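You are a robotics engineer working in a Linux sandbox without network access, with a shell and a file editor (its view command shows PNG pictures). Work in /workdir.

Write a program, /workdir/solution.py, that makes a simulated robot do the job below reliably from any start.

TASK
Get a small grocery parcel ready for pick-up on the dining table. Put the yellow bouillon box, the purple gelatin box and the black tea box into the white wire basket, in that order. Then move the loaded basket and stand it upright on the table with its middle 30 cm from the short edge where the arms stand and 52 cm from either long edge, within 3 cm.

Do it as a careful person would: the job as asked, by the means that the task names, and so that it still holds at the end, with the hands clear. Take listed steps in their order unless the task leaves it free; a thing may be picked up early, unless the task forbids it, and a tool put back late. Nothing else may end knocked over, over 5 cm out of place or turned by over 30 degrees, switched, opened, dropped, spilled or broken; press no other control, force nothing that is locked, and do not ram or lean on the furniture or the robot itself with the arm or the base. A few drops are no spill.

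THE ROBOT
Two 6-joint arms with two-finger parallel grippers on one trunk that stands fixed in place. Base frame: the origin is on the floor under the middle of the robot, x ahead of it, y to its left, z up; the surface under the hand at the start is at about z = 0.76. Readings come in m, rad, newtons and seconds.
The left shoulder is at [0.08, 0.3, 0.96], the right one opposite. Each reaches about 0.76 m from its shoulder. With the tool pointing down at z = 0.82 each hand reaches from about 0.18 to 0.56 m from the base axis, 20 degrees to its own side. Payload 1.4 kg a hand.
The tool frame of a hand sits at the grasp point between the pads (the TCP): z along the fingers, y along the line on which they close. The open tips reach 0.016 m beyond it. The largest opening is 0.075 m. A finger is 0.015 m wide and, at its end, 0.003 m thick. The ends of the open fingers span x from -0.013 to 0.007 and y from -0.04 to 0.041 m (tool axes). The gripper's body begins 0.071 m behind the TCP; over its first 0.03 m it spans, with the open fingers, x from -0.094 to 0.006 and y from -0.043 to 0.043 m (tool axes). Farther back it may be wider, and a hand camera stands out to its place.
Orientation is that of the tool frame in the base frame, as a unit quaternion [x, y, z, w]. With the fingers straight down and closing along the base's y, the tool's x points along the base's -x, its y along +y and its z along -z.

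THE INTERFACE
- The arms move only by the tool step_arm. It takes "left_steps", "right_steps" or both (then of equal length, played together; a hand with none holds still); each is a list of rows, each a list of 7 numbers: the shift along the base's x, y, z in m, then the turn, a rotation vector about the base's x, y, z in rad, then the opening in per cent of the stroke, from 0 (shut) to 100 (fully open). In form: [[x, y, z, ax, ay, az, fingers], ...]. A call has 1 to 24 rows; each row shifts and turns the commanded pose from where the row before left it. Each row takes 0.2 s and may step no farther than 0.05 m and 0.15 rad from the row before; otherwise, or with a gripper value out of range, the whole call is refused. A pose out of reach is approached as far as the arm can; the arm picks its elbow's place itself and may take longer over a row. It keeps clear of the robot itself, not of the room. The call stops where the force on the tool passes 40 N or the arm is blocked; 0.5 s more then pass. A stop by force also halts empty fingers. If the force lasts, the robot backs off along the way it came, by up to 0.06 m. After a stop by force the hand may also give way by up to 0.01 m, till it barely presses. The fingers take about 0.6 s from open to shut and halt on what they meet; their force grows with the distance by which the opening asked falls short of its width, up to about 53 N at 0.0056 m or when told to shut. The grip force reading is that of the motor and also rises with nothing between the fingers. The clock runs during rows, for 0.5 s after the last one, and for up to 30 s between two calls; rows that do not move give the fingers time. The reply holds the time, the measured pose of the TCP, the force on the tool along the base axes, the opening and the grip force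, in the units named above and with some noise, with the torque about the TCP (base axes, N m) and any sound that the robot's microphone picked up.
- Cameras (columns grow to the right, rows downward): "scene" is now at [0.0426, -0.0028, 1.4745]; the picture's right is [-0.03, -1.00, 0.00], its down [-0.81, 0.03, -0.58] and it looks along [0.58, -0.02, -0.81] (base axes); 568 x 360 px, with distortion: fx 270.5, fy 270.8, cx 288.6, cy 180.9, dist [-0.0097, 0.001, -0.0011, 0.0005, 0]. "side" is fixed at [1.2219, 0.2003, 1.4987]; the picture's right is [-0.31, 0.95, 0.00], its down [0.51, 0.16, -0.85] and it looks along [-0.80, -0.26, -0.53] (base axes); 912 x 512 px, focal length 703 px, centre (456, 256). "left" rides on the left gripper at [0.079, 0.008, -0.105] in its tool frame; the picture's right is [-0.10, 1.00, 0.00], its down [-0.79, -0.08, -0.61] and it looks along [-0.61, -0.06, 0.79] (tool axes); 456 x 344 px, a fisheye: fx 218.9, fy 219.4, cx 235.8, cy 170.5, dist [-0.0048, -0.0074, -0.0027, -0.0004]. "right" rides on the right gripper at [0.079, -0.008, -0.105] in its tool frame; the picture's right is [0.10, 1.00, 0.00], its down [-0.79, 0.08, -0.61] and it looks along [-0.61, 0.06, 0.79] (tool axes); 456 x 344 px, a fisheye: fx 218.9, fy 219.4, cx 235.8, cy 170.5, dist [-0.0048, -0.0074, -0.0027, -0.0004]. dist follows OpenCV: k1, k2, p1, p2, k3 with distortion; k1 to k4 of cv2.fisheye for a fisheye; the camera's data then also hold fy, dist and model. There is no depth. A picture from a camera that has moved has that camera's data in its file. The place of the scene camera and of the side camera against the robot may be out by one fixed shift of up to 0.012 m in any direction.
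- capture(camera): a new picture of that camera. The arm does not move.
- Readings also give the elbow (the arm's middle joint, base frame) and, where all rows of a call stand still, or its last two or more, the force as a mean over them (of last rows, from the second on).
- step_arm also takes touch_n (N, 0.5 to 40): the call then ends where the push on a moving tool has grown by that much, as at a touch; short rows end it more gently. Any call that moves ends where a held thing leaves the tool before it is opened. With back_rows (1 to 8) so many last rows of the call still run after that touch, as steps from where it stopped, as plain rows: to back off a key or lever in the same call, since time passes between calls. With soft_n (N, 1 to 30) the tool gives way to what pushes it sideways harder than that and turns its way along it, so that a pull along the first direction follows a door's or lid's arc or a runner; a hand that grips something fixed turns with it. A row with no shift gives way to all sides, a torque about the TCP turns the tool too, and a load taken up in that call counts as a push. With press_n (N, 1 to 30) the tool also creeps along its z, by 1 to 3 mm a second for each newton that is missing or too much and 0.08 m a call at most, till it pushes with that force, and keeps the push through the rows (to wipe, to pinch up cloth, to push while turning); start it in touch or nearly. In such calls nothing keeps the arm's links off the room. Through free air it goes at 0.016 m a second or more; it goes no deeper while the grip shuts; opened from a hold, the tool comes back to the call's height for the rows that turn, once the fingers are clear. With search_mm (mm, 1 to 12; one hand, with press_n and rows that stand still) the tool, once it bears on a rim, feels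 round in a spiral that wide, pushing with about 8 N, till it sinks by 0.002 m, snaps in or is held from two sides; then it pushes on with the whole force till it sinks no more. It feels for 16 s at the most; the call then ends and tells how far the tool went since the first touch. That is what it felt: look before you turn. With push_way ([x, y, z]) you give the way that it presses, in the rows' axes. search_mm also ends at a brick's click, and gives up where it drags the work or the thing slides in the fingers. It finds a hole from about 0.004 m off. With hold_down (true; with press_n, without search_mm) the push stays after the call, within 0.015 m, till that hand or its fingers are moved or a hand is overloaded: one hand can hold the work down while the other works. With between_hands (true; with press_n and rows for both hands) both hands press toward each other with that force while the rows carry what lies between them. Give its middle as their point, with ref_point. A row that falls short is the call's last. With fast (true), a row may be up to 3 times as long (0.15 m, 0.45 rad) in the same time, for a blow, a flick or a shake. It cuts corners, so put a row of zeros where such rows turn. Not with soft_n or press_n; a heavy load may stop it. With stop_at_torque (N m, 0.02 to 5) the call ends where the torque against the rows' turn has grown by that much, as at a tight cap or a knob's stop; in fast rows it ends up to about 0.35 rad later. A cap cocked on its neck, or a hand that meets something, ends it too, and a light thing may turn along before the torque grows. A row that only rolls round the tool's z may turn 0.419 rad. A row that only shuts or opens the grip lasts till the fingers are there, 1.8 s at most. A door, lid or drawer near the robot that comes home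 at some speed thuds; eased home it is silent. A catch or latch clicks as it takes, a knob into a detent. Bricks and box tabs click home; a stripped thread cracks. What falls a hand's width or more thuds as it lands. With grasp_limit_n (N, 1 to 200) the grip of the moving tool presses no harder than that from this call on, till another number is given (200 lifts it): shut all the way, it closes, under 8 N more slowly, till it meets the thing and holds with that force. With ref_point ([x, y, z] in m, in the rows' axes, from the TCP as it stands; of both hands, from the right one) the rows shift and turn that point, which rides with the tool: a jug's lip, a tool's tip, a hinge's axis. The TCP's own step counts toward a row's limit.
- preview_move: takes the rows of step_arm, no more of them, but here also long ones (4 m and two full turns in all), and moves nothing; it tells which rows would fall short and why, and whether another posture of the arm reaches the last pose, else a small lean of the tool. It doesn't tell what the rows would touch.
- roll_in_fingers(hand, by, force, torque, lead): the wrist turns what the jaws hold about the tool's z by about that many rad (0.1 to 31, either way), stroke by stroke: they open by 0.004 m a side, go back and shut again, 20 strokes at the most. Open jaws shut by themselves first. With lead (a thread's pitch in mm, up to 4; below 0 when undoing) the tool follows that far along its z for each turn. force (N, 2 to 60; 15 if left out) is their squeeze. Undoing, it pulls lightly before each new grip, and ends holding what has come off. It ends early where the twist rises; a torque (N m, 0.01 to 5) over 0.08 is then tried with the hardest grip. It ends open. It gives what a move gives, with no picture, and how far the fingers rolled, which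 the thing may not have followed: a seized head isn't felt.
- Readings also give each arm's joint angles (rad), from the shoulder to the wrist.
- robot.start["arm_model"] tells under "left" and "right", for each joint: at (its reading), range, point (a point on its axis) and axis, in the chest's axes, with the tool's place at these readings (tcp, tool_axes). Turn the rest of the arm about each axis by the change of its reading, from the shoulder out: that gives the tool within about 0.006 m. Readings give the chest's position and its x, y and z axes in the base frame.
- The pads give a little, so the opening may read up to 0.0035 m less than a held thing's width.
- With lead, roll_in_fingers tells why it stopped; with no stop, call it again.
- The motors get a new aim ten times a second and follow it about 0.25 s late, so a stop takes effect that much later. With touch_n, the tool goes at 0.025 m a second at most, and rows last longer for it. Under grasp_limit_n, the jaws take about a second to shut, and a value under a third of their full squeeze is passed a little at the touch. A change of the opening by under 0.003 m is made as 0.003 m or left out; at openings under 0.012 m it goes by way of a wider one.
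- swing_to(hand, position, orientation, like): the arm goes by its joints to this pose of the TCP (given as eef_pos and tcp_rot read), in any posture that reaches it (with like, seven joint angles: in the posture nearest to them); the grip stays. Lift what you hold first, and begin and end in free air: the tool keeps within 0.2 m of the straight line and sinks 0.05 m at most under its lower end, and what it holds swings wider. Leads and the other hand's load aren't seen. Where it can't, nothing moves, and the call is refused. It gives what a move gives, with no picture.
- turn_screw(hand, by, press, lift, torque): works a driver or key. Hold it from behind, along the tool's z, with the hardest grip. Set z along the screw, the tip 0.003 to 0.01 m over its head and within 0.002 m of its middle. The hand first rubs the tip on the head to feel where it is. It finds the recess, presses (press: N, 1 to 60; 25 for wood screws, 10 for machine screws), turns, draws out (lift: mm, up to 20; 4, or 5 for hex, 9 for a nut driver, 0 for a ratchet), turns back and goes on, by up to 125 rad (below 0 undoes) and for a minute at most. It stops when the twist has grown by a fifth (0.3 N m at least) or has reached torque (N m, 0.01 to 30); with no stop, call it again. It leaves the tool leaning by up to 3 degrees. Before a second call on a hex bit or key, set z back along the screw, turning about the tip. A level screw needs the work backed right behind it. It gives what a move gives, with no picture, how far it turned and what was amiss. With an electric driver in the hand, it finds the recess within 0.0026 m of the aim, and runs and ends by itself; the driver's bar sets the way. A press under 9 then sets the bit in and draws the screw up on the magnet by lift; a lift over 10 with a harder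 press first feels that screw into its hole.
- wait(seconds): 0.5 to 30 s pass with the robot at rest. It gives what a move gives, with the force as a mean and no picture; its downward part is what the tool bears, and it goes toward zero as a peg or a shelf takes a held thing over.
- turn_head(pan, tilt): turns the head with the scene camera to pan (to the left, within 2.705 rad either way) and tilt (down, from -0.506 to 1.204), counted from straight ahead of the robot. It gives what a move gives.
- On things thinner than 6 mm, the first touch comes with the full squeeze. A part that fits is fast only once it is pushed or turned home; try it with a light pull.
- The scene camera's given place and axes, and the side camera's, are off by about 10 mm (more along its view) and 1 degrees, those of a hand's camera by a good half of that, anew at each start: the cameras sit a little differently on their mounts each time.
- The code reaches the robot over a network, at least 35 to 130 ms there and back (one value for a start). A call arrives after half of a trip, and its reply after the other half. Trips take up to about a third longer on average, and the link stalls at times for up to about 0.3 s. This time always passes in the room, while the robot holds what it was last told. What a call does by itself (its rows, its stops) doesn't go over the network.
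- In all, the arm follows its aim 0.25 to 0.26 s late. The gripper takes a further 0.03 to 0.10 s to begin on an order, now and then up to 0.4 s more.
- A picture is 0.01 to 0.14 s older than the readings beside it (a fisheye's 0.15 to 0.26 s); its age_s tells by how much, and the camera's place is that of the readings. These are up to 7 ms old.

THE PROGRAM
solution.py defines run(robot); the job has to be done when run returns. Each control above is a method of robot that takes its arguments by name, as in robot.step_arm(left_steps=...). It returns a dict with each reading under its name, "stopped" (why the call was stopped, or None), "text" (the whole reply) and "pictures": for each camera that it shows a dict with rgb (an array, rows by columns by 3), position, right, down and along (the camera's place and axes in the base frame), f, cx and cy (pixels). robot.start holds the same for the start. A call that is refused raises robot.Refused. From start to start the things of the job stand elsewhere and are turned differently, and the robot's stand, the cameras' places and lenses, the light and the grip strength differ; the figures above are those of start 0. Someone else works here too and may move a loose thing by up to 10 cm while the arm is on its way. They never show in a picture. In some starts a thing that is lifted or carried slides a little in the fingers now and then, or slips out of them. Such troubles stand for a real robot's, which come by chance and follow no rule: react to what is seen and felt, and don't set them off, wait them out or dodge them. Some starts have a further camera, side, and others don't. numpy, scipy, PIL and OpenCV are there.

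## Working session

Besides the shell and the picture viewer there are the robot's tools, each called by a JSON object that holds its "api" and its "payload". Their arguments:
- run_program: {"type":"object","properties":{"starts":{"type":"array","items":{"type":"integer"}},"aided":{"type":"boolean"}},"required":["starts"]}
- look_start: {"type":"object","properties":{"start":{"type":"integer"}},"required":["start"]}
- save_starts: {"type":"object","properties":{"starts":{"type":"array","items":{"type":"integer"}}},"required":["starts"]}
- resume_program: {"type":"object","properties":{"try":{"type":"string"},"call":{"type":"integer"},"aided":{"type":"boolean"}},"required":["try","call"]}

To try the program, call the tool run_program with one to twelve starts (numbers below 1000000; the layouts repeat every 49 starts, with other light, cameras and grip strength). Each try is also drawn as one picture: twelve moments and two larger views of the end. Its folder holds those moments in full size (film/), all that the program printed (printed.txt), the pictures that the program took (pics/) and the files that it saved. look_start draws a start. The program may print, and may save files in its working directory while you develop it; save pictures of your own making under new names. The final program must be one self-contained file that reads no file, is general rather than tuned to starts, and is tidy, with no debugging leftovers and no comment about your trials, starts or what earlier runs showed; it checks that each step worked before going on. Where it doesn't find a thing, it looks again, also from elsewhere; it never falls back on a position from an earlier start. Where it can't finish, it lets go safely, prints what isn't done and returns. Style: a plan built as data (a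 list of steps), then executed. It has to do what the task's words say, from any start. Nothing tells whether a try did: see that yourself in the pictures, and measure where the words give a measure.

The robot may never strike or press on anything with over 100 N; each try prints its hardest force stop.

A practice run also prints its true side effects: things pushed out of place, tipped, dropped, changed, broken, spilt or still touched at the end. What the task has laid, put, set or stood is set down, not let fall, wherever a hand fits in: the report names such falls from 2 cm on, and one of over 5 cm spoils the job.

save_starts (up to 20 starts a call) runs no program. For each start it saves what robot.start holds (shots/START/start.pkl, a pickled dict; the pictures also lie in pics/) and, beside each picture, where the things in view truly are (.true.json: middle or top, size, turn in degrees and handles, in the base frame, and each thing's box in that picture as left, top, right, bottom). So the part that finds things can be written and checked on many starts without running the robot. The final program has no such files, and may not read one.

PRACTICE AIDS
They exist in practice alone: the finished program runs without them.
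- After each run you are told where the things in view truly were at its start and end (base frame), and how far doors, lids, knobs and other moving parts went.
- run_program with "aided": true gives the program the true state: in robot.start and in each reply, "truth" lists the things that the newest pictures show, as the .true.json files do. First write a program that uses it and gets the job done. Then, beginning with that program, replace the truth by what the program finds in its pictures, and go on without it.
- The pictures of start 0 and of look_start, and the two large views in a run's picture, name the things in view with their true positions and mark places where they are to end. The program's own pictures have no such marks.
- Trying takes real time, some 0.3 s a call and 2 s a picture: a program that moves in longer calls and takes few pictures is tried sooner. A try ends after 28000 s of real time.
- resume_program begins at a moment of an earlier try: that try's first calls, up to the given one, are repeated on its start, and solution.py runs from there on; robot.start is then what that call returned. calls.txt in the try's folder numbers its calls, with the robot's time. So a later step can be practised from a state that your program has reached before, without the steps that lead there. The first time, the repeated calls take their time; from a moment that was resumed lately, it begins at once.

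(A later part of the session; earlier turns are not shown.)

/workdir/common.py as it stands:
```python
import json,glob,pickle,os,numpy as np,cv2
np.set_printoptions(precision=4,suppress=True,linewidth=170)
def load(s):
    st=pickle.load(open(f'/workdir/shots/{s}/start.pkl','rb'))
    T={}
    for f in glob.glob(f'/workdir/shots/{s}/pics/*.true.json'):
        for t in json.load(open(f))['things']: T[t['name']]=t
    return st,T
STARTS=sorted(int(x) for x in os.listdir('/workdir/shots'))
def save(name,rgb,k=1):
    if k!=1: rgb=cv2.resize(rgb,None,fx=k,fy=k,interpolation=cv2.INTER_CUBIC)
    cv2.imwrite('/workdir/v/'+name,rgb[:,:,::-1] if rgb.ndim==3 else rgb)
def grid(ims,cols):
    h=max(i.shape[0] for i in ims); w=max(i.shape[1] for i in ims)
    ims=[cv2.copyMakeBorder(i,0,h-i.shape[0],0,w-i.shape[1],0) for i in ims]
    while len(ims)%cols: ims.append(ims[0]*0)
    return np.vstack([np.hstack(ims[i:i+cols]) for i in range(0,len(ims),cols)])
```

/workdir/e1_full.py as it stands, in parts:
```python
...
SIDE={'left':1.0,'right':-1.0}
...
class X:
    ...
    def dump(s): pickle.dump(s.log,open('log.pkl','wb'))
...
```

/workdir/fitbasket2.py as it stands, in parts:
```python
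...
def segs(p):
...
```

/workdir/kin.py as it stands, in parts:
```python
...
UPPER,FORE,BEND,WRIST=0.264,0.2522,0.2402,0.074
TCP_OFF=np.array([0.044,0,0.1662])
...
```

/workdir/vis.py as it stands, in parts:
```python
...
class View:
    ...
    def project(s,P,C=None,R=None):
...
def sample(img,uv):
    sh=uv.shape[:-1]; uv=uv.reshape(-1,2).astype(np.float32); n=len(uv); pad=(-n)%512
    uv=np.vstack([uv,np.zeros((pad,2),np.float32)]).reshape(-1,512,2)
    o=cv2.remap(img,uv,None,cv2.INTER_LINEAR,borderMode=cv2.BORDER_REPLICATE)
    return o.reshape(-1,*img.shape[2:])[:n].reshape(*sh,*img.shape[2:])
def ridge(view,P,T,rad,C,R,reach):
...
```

View /workdir/v/a.png

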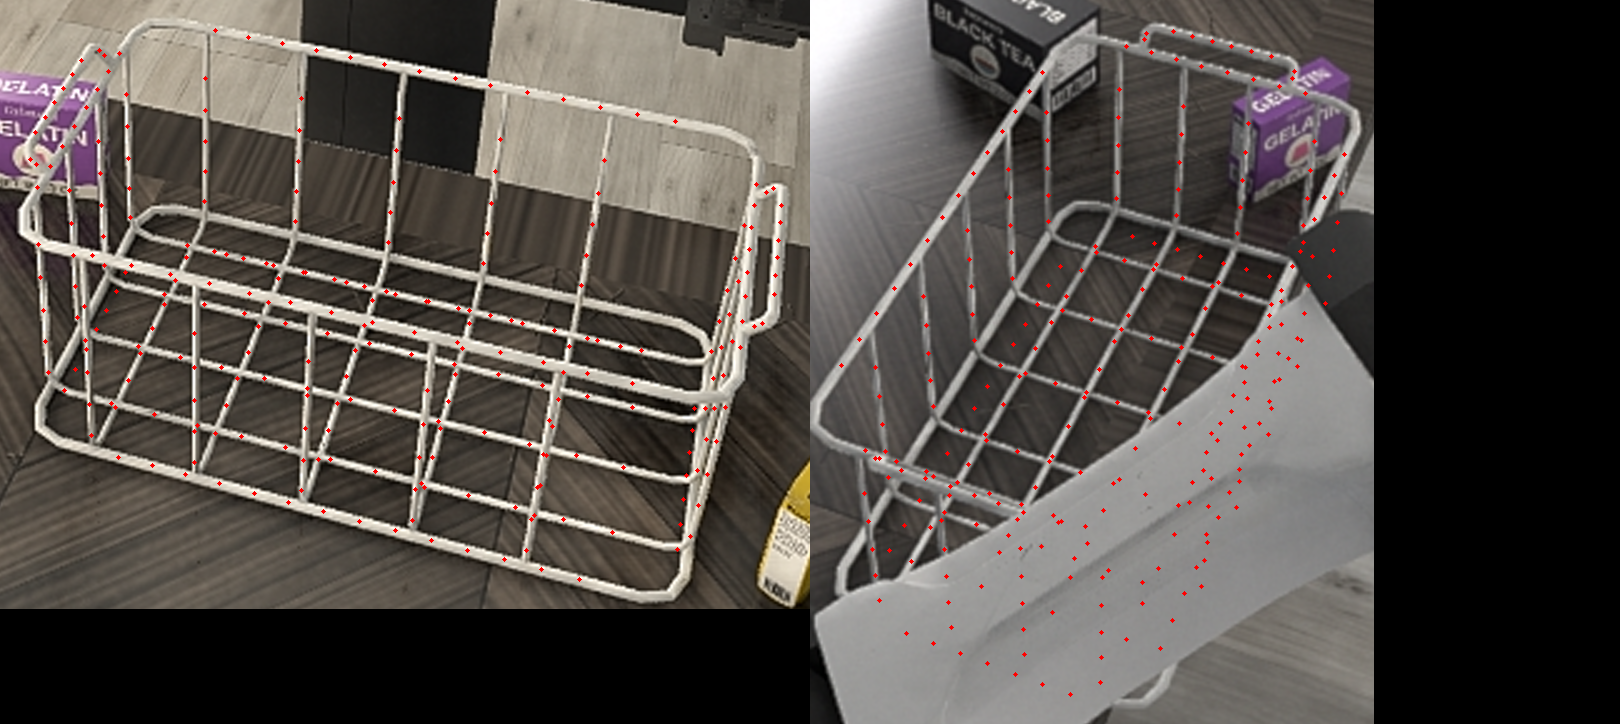

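```bash
cd /workdir; sed -i 's/^p0=.*/p0=np.array([.18,.1,.155,.18,.1,.003,.002,.005,.1,.1,.18,.18,.193,.167,.05,-.14,-.08,-.02,.04,.1,-.07,-.025,.02,.065])/' fitbasket2.py; timeout 500 python3 fitbasket2.py | tail -3
cat > fithand.py <<'E'
from common import *; from vis import *; from fitbasket2 import segs; from kin import *
P0,T0,r0=segs(np.load('bp.npy'))
def tophat(v,k=9):
    g=cv2.GaussianBlur(v.rgb.min(2).astype(np.float32),(0,0),.7)
    return np.clip(cv2.morphologyEx(g,cv2.MORPH_TOPHAT,np.ones((k,k),np.uint8))-8,0,50)
def fit(v,P,T,pivot):
    th=tophat(v); m=cv2.GaussianBlur(th,(0,0),2)-cv2.GaussianBlur(th,(0,0),7)
    g=np.radians(np.arange(-9,9.1,1.)); W=np.stack(np.meshgrid(g,g,g),-1).reshape(-1,3); W=W[np.linalg.norm(W,axis=1)<.16]
    Rs=Rot.from_rotvec(W).as_matrix(); Q=(P[::2]-pivot)@Rs+pivot
    uv,ok=v.project(Q); sc=(sample(m,uv)*ok).sum(1); best=None
    for i in np.argsort(-sc)[:5]:
        x=np.r_[W[i],0,0,0]
        pose=lambda x:(pivot+Rot.from_rotvec(x[:3]).apply(v.C-pivot)+x[3:],Rot.from_rotvec(x[:3]).as_matrix()@v.R)
        for reach in (6,6,5,4,3,3,2,2):
            uv,n,ok=ridge(v,P,T,r0,*pose(x),reach)
            f=lambda x:((v.project(P[ok],*pose(x))[0]-uv[ok])*n[ok]).sum(1)
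            for _ in range(2):
                e=f(x); J=np.array([f(x+1e-5*d)-e for d in np.eye(6)]).T/1e-5; w=1/(1+(e/(reach/4))**2)/.5**2
                pw=1/np.array([.1]*3+[.01]*3)**2; H=J.T@(J*w[:,None])+np.diag(pw); x=x-np.linalg.solve(H,J.T@(w*e)+pw*x)
        q=(abs(e)<.6).sum()
        if best is None or q>best[0]: best=(q,x,pose(x),np.median(abs(e)))
    return best
if __name__=='__main__':
  out=[]
  for run in ['007_start0','007_start7','007_start10']:
    log=pickle.load(open(f'runs/{run}/log.pkl','rb')); b=[t for t in log[0][2]['truth'] if t['name']=='freezer basket'][0]['centre']; P=P0+[b[0],b[1],TABLE]; ims=[]
    for name,k,r in log:
        if name!='capture': last=r; continue
        h=k['camera']
        if h not in SIDE: continue
        v=View(r['pictures'][h]); p=np.array(last[h+'_eef_pos']); R=Rot.from_quat(last[h+'_tcp_rot']).as_matrix()
        q,x,(C,Rc),med=fit(v,P,T0,p)
        out.append((run,h,np.array(last[h+'_joint angles'])[[0,1,3,4,5,6]],p,R,x,q,v.C,v.R))
        if len(out)%2==0: print(run[4:],h[0],q,round(med,2),'rot',np.degrees(x[:3]).round(1),'tool',np.degrees(R.T@x[:3]).round(1),'dp',(x[3:]*1000).round(1),'tool',(R.T@x[3:]*1000).round(1))
        im=v.rgb.copy(); uv,ok=v.project(P,C,Rc)
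        for u in uv[ok]: cv2.circle(im,tuple(np.round(u).astype(int)),1,(255,0,0),-1)
        ims.append(im)
    if run=='007_start0': save('a.png',grid(ims[::4],4))
  pickle.dump(out,open('hand.pkl','wb'))
E
time timeout 550 python3 fithand.py
```

```text
2 0.101 6243
{'a1': 0.181, 'b1': 0.1005, 'z1': 0.1537, 'a0': 0.1811, 'b0': 0.1007, 'z0': 0.003, 'zc': -0.0009, 'zl': 0.003, 'bt': 0.1006, 'bb': 0.1006, 'at': 0.1812, 'ab': 0.1809, 'hu': 0.193, 'hz': 0.166, 'hv': 0.0503, 'u1': -0.1407, 'u2': -0.0804, 'u3': -0.0201, 'u4': 0.0404, 'u5': 0.1007, 'v1': -0.0705, 'v2': -0.0252, 'v3': 0.0201, 'v4': 0.0654}
[0.4064 0.4015 0.3069] [0.0022 0.0017 0.008 ] [0.0073 0.0053 0.0053]
start0 l 133 0.11 rot [-5.1 -0.9  3.7] tool [-0.3  1.1 -6.2] dp [-8.3 -8.9 -2.4] tool [ 9.5 -2.4 -7.6]
start0 l 214 0.1 rot [-4.8 -0.4  4.6] tool [ 1.6 -0.2 -6.5] dp [-14.2  -5.3   2.8] tool [  9.8  -5.9 -10.4]
start0 l 180 0.15 rot [-2.6  0.6  6.2] tool [ 1.  -2.  -6.4] dp [-13.8   4.7   6.6] tool [  9.7 -10.2  -7.6]
start0 l 197 0.13 rot [-4.8  1.9  3.7] tool [ 1.4  0.  -6.2] dp [-14.5  -0.9   2.6] tool [  8.7  -5.7 -10.5]
start0 l 188 0.14 rot [-4.3  1.3  5. ] tool [ 0.8 -2.1 -6.3] dp [-13.3   5.7   6.8] tool [  8.   -5.  -12.9]
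start0 l 197 0.12 rot [-2.7  1.1  6.3] tool [ 1.7 -1.2 -6.6] dp [-14.    2.9   7. ] tool [10.6 -8.1 -8.7]
start0 l 184 0.15 rot [-4.5  0.8  4.9] tool [ 1.5 -0.8 -6.5] dp [-13.1  -0.3   6.3] tool [  7.8  -4.3 -11.5]
start0 l 200 0.13 rot [-5.1 -0.3  4.4] tool [ 1.3 -2.  -6.3] dp [-12.9  -0.1   4.9] tool [  7.2  -4.8 -10.8]
start0 r 175 0.13 rot [-0.7 -8.1  3. ] tool [ 5.  -1.9 -6.8] dp [-1.5  2.4  7.6] tool [-5.9  1.4 -5.4]
start0 r 171 0.13 rot [ 1.6 -8.5  2.5] tool [ 3.4 -4.1 -7.3] dp [-4.4  9.7  7.5] tool [-9.6  8.8  0.3]
start0 r 191 0.12 rot [-0.8 -8.3  2.5] tool [ 2.8 -5.4 -6.3] dp [-3.6  5.3 16.9] tool [-13.2   5.6 -11. ]
start0 r 170 0.13 rot [-2.8 -8.3  2.6] tool [ 3.9 -2.3 -8. ] dp [-3.1 -4.6  5.4] tool [-0.1  0.3 -7.7]
start0 r 189 0.12 rot [ 1.6 -7.6  3.2] tool [ 2.5 -6.5 -4.7] dp [-0.8 10.3  5. ] tool [-7.6  8.4 -2.1]
start0 r 245 0.11 rot [ 3.5 -3.8  2.8] tool [-4.2 -4.1 -0.3] dp [-14.   23.2   7.6] tool [  5.3  24.2 -13.4]
start0 r 184 0.08 rot [ 1.2 -8.3  2.7] tool [ 4.1 -3.8 -6.8] dp [-4.9  9.8 11.8] tool [-13.6   7.5  -4.3]
start0 r 198 0.11 rot [ 2.7 -4.7  2.7] tool [-1.6 -5.9 -0.4] dp [-12.7  18.9  14.1] tool [-10.9  18.8 -15.6]
start7 l 169 0.13 rot [ 0.6  2.4 -0.9] tool [1.2 2.3 0.3] dp [  6.7  -5.4 -14.4] tool [ 1.8 -1.7 16.6]
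start7 l 171 0.11 rot [ 3.2  1.5 -0.4] tool [-0.2  3.4  1. ] dp [  6.4  -1.4 -16.5] tool [ 6.7  3.1 16.2]
start7 l 191 0.11 rot [ 1.5  1.8 -0.7] tool [1.3 2.  0. ] dp [  3.8  -8.  -14.7] tool [ 4.5 -2.3 16.4]
start7 l 170 0.14 rot [ 0.4  2.2 -0.7] tool [ 1.2  2.1 -0.2] dp [  7.7  -6.7 -12. ] tool [ 2.5 -1.  15.6]
start7 l 140 0.12 rot [ 1.3  2.1 -1.2] tool [0.9 2.4 1.1] dp [  1.9  -0.7 -16.2] tool [ 3.2  0.1 16. ]
start7 l 200 0.12 rot [ 2.8  1.9 -1. ] tool [-1.9  2.6  1.5] dp [  4.5   5.3 -17.2] tool [ 1.5  6.4 17.4]
start7 l 157 0.15 rot [ 1.4  2.4 -0.5] tool [0.9 2.7 0.4] dp [  6.4  -1.5 -15. ] tool [ 4.6  0.6 15.7]
start7 l 173 0.15 rot [ 0.7  2.1 -0.7] tool [ 1.3  1.8 -0.8] dp [  5.5  -9.1 -10.9] tool [ 1.3  1.  15.1]
start7 r 156 0.1 rot [ 2.6  0.8 -3.7] tool [ 0.1 -1.8  4.2] dp [-8.7 -5.2  0.1] tool [ 7.3  5.7 -4.1]
start7 r 229 0.12 rot [ 3.2  1.  -3. ] tool [-0.5 -1.6  4.1] dp [-9.4 -1.7  0.8] tool [ 5.5  5.9 -5.2]
start7 r 179 0.08 rot [ 2.9  1.6 -2.9] tool [-0.9 -1.2  4.1] dp [-10.3  -0.7   2.3] tool [ 5.4  6.8 -6.1]
start7 r 186 0.09 rot [ 2.2  1.8 -3.3] tool [-0.1 -1.2  4.2] dp [-10.5  -5.9   1.3] tool [ 5.8  8.3 -6.7]
start7 r 244 0.1 rot [ 3.3  1.7 -1.7] tool [-0.9 -1.6  3.7] dp [-10.9   0.4   1.9] tool [ 3.9  8.4 -6. ]
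start7 r 172 0.11 rot [ 2.5  2.6 -2.1] tool [-0.7 -1.3  3.9] dp [-9.4 -3.7  1.4] tool [ 4.3  6.9 -6.3]
start7 r 201 0.1 rot [ 3.   1.8 -2.3] tool [-0.3 -1.6  3.8] dp [-10.6  -3.9   0.5] tool [ 4.6  7.7 -6.8]
start7 r 136 0.1 rot [ 3.7  1.3 -1.9] tool [-1.2  0.2  4.2] dp [-6.8  4.4 -3.1] tool [ 6.1  5.9 -2. ]
start10 l 217 0.11 rot [ 0.9 -0.5 -0.7] tool [-0.4 -0.3  1.1] dp [-5.6 -0.4 -7.9] tool [ 8.7 -0.2  4.3]
start10 l 214 0.11 rot [ 0.9 -0.7 -0.7] tool [-0.7 -0.3  1.1] dp [-6.   1.7 -8.4] tool [ 9.2 -2.1  4.5]
start10 l 170 0.13 rot [ 0.7 -0.6 -0.8] tool [-0.7 -0.3  1. ] dp [-5.9  2.5 -5.5] tool [ 7.5 -0.4  3.8]
start10 l 216 0.12 rot [ 1.2 -0.3 -0.4] tool [-0.6 -0.2  1.2] dp [ -4.   -2.  -10.3] tool [10.   0.2  5.1]
start10 l 166 0.11 rot [ 0.8 -0.9 -0.5] tool [-0.5 -0.5  1. ] dp [-4.   5.5 -6.7] tool [8.4 4.3 1.8]
start10 l 153 0.13 rot [ 0.5 -1.4 -0.5] tool [-0.9 -0.1  1.3] dp [-0.7  5.  -6.8] tool [7.9 1.6 2.6]
start10 l 174 0.15 rot [ 0.8 -0.6 -0.7] tool [-0.8 -0.1  1. ] dp [-5.2  2.8 -6.3] tool [7.2 0.2 4.7]
start10 l 171 0.11 rot [ 1.1 -0.1 -0.3] tool [-0.6 -0.1  1. ] dp [-3.6  0.5 -7.8] tool [7.8 0.6 3.6]
start10 r 220 0.12 rot [ 0.2  1.9 -1.2] tool [-0.4  1.2  1.9] dp [-3.3 -1.4 -1.2] tool [ 3.5  1.1 -0.9]
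start10 r 223 0.09 rot [-1.7  0.6 -1.1] tool [1.6 1.3 0.7] dp [-0.7 -4.4 -2.7] tool [ 3.3 -3.6  1.7]
start10 r 220 0.09 rot [-1.8  0.6 -0.8] tool [ 1.8  0.8 -0.4] dp [-1.8 -3.3 -6.7] tool [ 6.1 -3.9  2.7]
start10 r 189 0.1 rot [-1.2  2.2 -0.7] tool [-1.5  0.9  1.8] dp [-3.3 -5.3 -0.5] tool [ 4.1  4.  -2.6]
start10 r 153 0.13 rot [ 0.9  2.  -1. ] tool [-1.6  0.1  1.8] dp [-3.3 -1.3  1.2] tool [ 1.8  2.4 -2.2]
start10 r 152 0.09 rot [-0.7  2.2 -0.9] tool [-0.1  1.6  1.9] dp [-2.7 -4.  -5.8] tool [ 7.5  0.1 -0.5]
start10 r 195 0.12 rot [ 1.3  2.3 -0.6] tool [-1.3 -0.3  2.3] dp [-2.1 -0.5  0.1] tool [ 0.8  1.7 -1. ]
start10 r 198 0.09 rot [-1.9  0.5 -1. ] tool [1.5 1.5 0.6] dp [-2.2 -3.5 -1.8] tool [ 4.1 -1.7  0.5]
real	0m16.979s
user	0m15.592s
sys	0m0.890s
```

View /workdir/v/a.png

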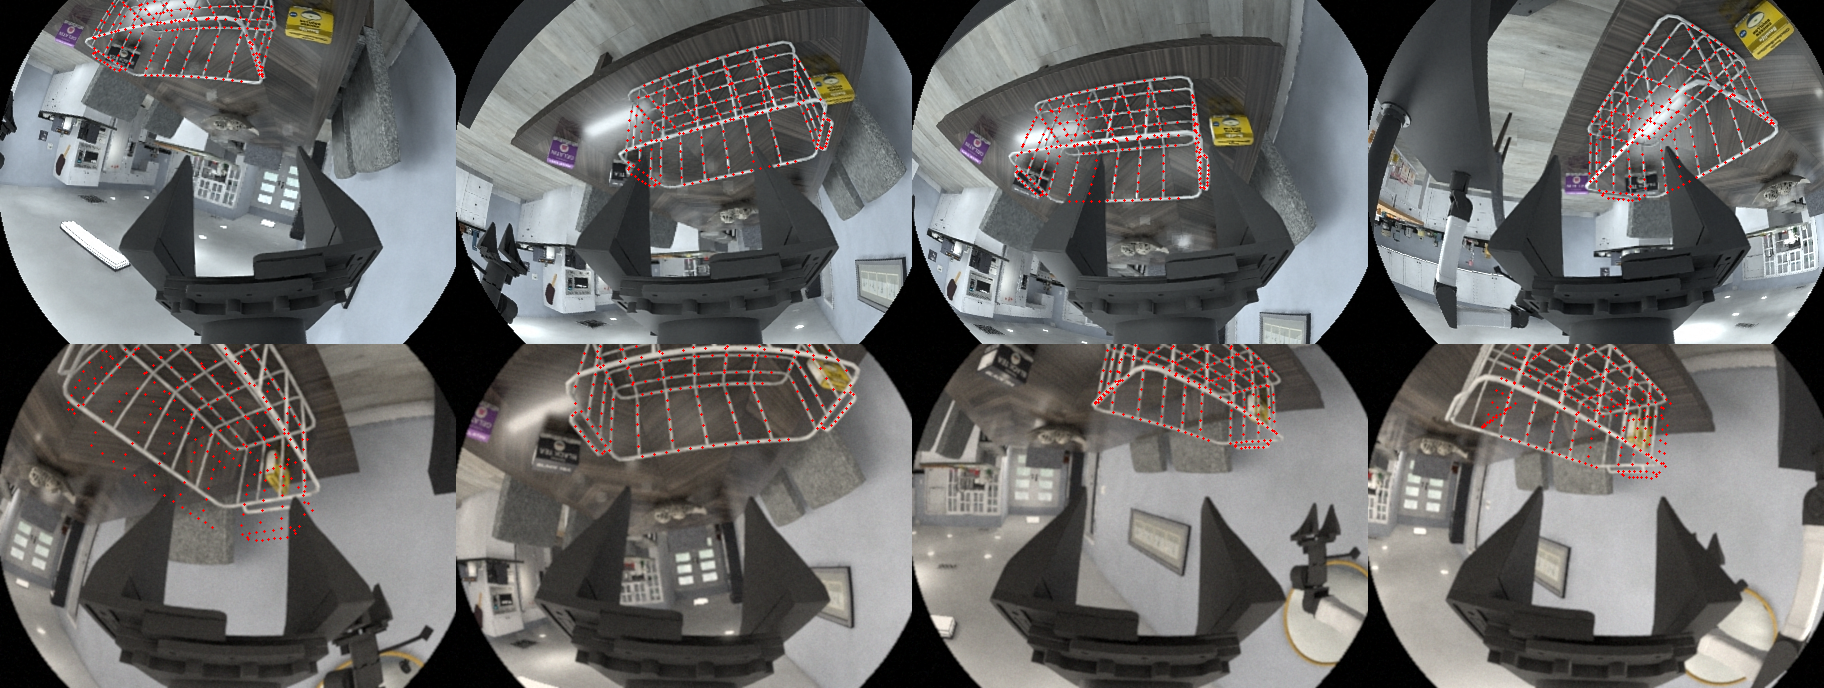

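```bash
cd /workdir; python3 - <<'E'
import numpy as np
np.save('bp.npy',np.array([.18,.1,.154,.18,.1,.004,.0005,.004,.1,.1,.18,.18,.192,.166,.05,-.14,-.08,-.02,.04,.1,-.07,-.025,.02,.065]))
E
sed -i 's/np.arange(-9,9.1,1.)/np.arange(-13,13.1,1.3)/; s/<.16\]/<.23]/; s/\[:5\]:/[:14]:/; s/if len(out)%2==0: print/if 0: print/' fithand.py; timeout 550 python3 fithand.py
cat >> kin.py <<'E'
def chain(hand,q):
    s=SIDE[hand]; ry=lambda a:Rot.from_rotvec([0,a,0]).as_matrix()
    p=np.array([0.06,0.3*s,0.96]); R=Rot.from_rotvec([0,0,-s*q[0]]).as_matrix(); pts=[p]; ax=[np.array([0,0,-s])]
    p=p+R[:,0]*0.02; pts.append(p); ax.append(R[:,1]); R=R@ry(q[1])
    p=p+R[:,2]*UPPER; pts.append(p); ax.append(R[:,1]); R=R@ry(q[2])
    p=p+(R@ry(-BEND))[:,2]*FORE; pts.append(p); ax.append(R[:,1]); R=R@ry(q[3])
    p=p+R[:,2]*WRIST; pts.append(p); ax.append(-s*R[:,0]); R=R@Rot.from_rotvec([-s*(q[4]-np.pi/2),0,0]).as_matrix()
    pts.append(p); ax.append(-s*R[:,2]); R=R@Rot.from_rotvec([0,0,-s*q[5]]).as_matrix()
    return p+R@TCP_OFF,R,np.array(pts),np.array(ax)
E
cat > fiterr.py <<'E'
from common import *; from kin import *
from scipy.optimize import least_squares
D=pickle.load(open('hand.pkl','rb')); G={}
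for d in D: G.setdefault((d[0],d[1]),[]).append(d)
print('fk check',max(np.linalg.norm(chain(d[1],d[2])[0]-d[3]) for d in D),max(Rot.from_matrix(chain(d[1],d[2])[1].T@d[4]).magnitude() for d in D))
for key,L in G.items():
    L=[d for d in L if d[6]>115]; h=key[1]
    def res(z,prior=True):
        o=[]
        for run,_,q,p,R,x,n,C,Rc in L:
            p0,R0,_,_=chain(h,q); p1,R1,_,_=chain(h,q+z[:6]); dR=R1@R0.T
            Cm=p+p1-p0+dR@(C-p+R@z[9:12]); Rm=dR@Rot.from_rotvec(R@z[6:9]).as_matrix()@Rc
            Ct=p+Rot.from_rotvec(x[:3]).apply(C-p)+x[3:]; Rt=Rot.from_rotvec(x[:3]).as_matrix()@Rc
            o.append(np.r_[np.degrees(Rot.from_matrix(Rt@Rm.T).as_rotvec())*4,(Ct-Cm)*1000])
        return np.r_[np.ravel(o),z[:6]/.05,z[6:9]/.007,z[9:]/.004] if prior else np.array(o)
    z=least_squares(res,np.zeros(12),loss='soft_l1').x; e=res(z,False)
    print(key,len(L),'dq',np.degrees(z[:6]).round(2),'cam',np.degrees(z[6:9]).round(2),(z[9:]*1000).round(1),'\n    rms deg',(e[:,:3].std(0)/4).round(2),'mm',e[:,3:].std(0).round(1))
    if key==('007_start0','right'): print(np.c_[e[:,:3]/4,e[:,3:],[d[2] for d in L]].round(2))
E
python3 fiterr.py
```

```text
fk check 0.0007766059268803545 0.0036023436118193964
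('007_start0', 'left') 16 dq [-0.88 -0.53  0.52 -0.24 -1.86  5.59] cam [ 0.19 -0.44 -0.03] [ 8.2 -0.8 -7.5] 
    rms deg [0.14 0.16 0.14] mm [1.1 0.7 1.2]
('007_start0', 'right') 16 dq [ 1.13 -2.65  2.02 -5.6  -0.18 -2.45] cam [ 0.62 -0.56 -0.14] [ 6.8 12.7 -2.2] 
    rms deg [0.66 0.54 0.13] mm [ 1.9 14.   5. ]
[[  2.62  -2.19  -0.29   2.   -54.53  -0.99   0.8    0.8    0.53   1.46   1.64  -0.06]
 [ -0.15   0.13  -0.03  -3.27   1.46  -3.54  -0.09   0.43   1.16   1.33   1.02  -1.33]
 [ -0.07  -0.13   0.02   0.54  -2.52   1.93  -0.1    0.1    1.78   0.72   0.76  -0.78]
 [  0.01  -0.2   -0.1   -1.     2.96  -5.53   0.24   0.42   1.31   1.08   0.91  -0.78]
 [  0.16  -0.1    0.02  -2.95  -8.38  -9.47   0.78   0.45   1.     1.21   1.96   0.89]
 [ -0.04  -0.03  -0.02   1.59  -2.9    3.48   0.05   0.01   1.48   0.97   1.09  -0.58]
 [ -0.18  -0.21  -0.27  -4.12   6.88   9.63   0.13  -0.48   2.07   1.11   0.98  -1.18]
 [  0.11  -0.2    0.09  -2.16  -5.14  -2.24  -0.38   0.23   1.44   1.29   0.78  -1.25]
 [  0.13  -0.04   0.06  -1.33  -2.     8.64   0.61  -0.52   2.16   0.59   1.69   0.1 ]
 [  0.46  -0.09  -0.05   1.13   0.69  -1.81   0.27  -0.17   1.84   1.17   1.38  -0.43]
 [ -0.28   0.2   -0.13   0.96   6.74  -0.49   0.5    0.25   1.48   0.82   1.17  -0.68]
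 [  0.01  -0.03  -0.1   -3.6   -0.42  -4.76   1.05   0.2    1.39   1.18   2.08   0.87]
 [ -0.14   0.03   0.17  -1.7    6.29   5.11   0.87  -0.25   2.09   0.5    1.69   0.05]
 [ -0.12  -0.09  -0.06  -0.74   5.61   0.92   0.22   0.15   1.28   1.29   1.    -0.91]
 [  0.14   0.07   0.04  -3.24  -3.27  -3.29  -0.49   0.16   1.6    1.42   1.    -1.65]
 [ -0.27   0.18   0.18  -1.24   0.22   2.71   0.92   0.04   1.89   0.48   2.09   0.22]]
('007_start7', 'left') 16 dq [-0.07  0.79 -0.    1.99  0.3  -1.39] cam [-0.2   0.3  -0.02] [-7.3  1.7 15.1] 
    rms deg [0.2  0.15 0.18] mm [1.  1.5 1.2]
('007_start7', 'right') 16 dq [-0.61 -0.42  0.39 -0.24 -1.32  3.75] cam [-0.32 -0.26 -0.01] [ 6.5  2.8 -1.5] 
    rms deg [0.14 0.11 0.15] mm [1.  0.7 1.1]
('007_start10', 'left') 16 dq [ 0.25 -0.03  0.33 -0.39  0.12 -0.84] cam [-0.7  -0.1   0.03] [ 6.5 -0.9  4.1] 
    rms deg [0.21 0.18 0.12] mm [0.7 0.9 1.6]
('007_start10', 'right') 16 dq [ 0.01  0.99 -0.34  1.74  0.78  0.6 ] cam [ 0.18 -0.75  0.01] [-1.2  0.   0.5] 
    rms deg [0.28 0.15 0.17] mm [1.3 1.5 2.2]
```

```bash
cd /workdir; cat > fiterr2.py <<'E'
from common import *; from kin import *
D=pickle.load(open('hand.pkl','rb')); G={}
for d in D: G.setdefault((d[0],d[1]),[]).append(d)
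for key,L in G.items():
    h=key[1]
    if key==('007_start0','right'): L=L[1:]
    F={k:[] for k in 'Jr Jp R I L'.split()}; yr=[];yp=[]
    for run,_,q,p,R,x,n,C,Rc in L:
        p0,R0,pts,ax=chain(h,q)
        F['Jr'].append(ax.T); F['Jp'].append(np.cross(ax,p0-pts).T); F['R'].append(R); F['I'].append(np.eye(3)); F['L'].append(np.diff(pts,axis=0)[1:4].T/.25)
        yr.append(x[:3]); yp.append(x[3:])
    F={k:np.vstack(v) for k,v in F.items()}; yr=np.ravel(yr); yp=np.ravel(yp)
    def reg(A,y,lam=1e-4): z=np.linalg.solve(A.T@A+lam*np.eye(A.shape[1]),A.T@y); return z,np.std(y-A@z)
    z,e=reg(np.c_[F['Jr'],F['R']],yr,1e-2); print(key,'rot',np.degrees(z).round(1),'rms',np.degrees(e).round(2))
    for ks in (['R'],['R','I'],['Jp','R'],['Jp','R','I'],['Jp','R','L']):
        z,e=reg(np.hstack([F[k] for k in ks]),yp); 
        if ks[0]=='Jp': z[:6]=np.degrees(z[:6])/1000
        print('   ',ks,(e*1000).round(2),(z*1000).round(1))
E
python3 fiterr2.py
```

```text
('007_start0', 'left') rot [-0.5 -0.  -0.  -0.  -1.9  3.  -0.  -0.5 -2.9] rms 0.14
    ['R'] 1.59 [ 7.5 -6.8 -8.9]
    ['R', 'I'] 1.35 [ 4.9 -7.5 -8.8 -2.1  1.9 -1.3]
    ['Jp', 'R'] 0.9 [-1.1 -0.5  0.5 -0.3 -2.2  0.1  7.  -6.4 -8.6]
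    ['Jp', 'R', 'I'] 0.56 [-0.7 -0.1 -0.3  0.1 -2.6  0.1  6.  -7.9 -8.4 -0.7  5.3 -2.3]
    ['Jp', 'R', 'L'] 0.86 [-1.1 -0.3  0.3 -0.3 -2.2  0.1  6.6 -6.3 -9.5  0.8 -1.6  6.4]
('007_start0', 'right') rot [ 0.3 -2.1 -2.1 -2.1 -0.2 -1.5  0.1 -0.6 -1.6] rms 0.12
    ['R'] 6.8 [-9.  10.1 -6.1]
    ['R', 'I'] 5.45 [  0.3   1.  -13.6   1.3  16.7   0.4]
    ['Jp', 'R'] 3.42 [ 1.6  0.1 -0.9 -2.1  0.5  0.2  2.5  8.4 -7. ]
    ['Jp', 'R', 'I'] 0.67 [  0.2   0.   -0.4  -5.6  -0.6   0.1  -3.    0.7   3.  -25.2  -0.8   0.8]
    ['Jp', 'R', 'L'] 2.79 [  1.1  -0.   -1.2  -4.4  -1.    0.1   0.4   7.3 -11.1  -2.9 -12.7  24. ]
('007_start7', 'left') rot [-0.   1.   1.   1.   0.3 -0.8 -0.3  0.2  0.6] rms 0.18
    ['R'] 2.66 [ 2.5  1.9 18.4]
    ['R', 'I'] 2.4 [-2.3 -0.7 17.7 -1.1  4.4 -3.7]
    ['Jp', 'R'] 1.24 [-0.5  0.1  0.6  1.2 -0.4  0.  -4.9  2.3 17. ]
    ['Jp', 'R', 'I'] 0.72 [-0.2  0.2 -0.1  2.4 -0.5  0.  -3.6  0.4 13.4  7.   0.3 -3.8]
    ['Jp', 'R', 'L'] 1.12 [ -0.5   0.2   0.7   1.2  -0.2  -0.1  -3.4   2.1  19.5   0.3   2.4 -13.4]
('007_start7', 'right') rot [-0.7 -0.1 -0.1 -0.1 -1.4  1.8 -0.4 -0.2  1.9] rms 0.13
    ['R'] 1.37 [ 5.2  6.8 -3.3]
    ['R', 'I'] 1.32 [ 4.5  7.2 -1.7 -0.9 -1.5  0.8]
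    ['Jp', 'R'] 0.8 [-0.8 -0.1 -0.   0.2 -1.8 -0.1  5.7  6.6 -2.1]
    ['Jp', 'R', 'I'] 0.59 [-0.5 -0.1 -0.2  0.1 -2.1 -0.   4.6  8.5 -0.8  0.2 -5.  -1.3]
    ['Jp', 'R', 'L'] 0.76 [-0.7 -0.1 -0.1  0.2 -1.7 -0.1  6.   6.7 -1.8 -1.5  0.5 -5.2]
('007_start10', 'left') rot [-0.4 -0.  -0.  -0.   0.  -0.7 -0.4 -0.1  0.6] rms 0.16
    ['R'] 1.25 [6.8 0.4 5.3]
    ['R', 'I'] 1.11 [ 5.6  2.2  3.4 -0.9 -1.9 -2.3]
    ['Jp', 'R'] 0.95 [ 0.1  0.4 -0.1 -0.  -0.3 -0.2  6.3  1.3  3.7]
    ['Jp', 'R', 'I'] 0.72 [-0.2  0.3 -0.7 -0.1 -0.9 -0.2  5.1  1.4  5.4 -3.9  1.2 -3.2]
    ['Jp', 'R', 'L'] 0.82 [-0.1  0.4 -0.5 -0.1 -0.7 -0.3  5.7  1.3  2.2 -0.7 -3.  11.2]
('007_start10', 'right') rot [-0.   0.8  0.8  0.8  0.8  0.2  0.2 -0.8  0.3] rms 0.21
    ['R'] 2.66 [ 3.6 -1.1  2.6]
    ['R', 'I'] 2.18 [ 1.3  2.3  6.3 -0.6 -5.9  1.5]
    ['Jp', 'R'] 1.44 [-1.  -0.1  0.8  0.5 -1.4 -0.2 -1.4  0.2  1.4]
    ['Jp', 'R', 'I'] 0.71 [-0.6  0.1  1.   1.3 -1.6 -0.1 -0.6  3.1 -3.2  8.7 -0.6  0.4]
    ['Jp', 'R', 'L'] 1.08 [ -1.   -0.3   1.8   0.5  -1.2  -0.2  -0.8   0.7   3.3   0.1   5.7 -19.4]
```

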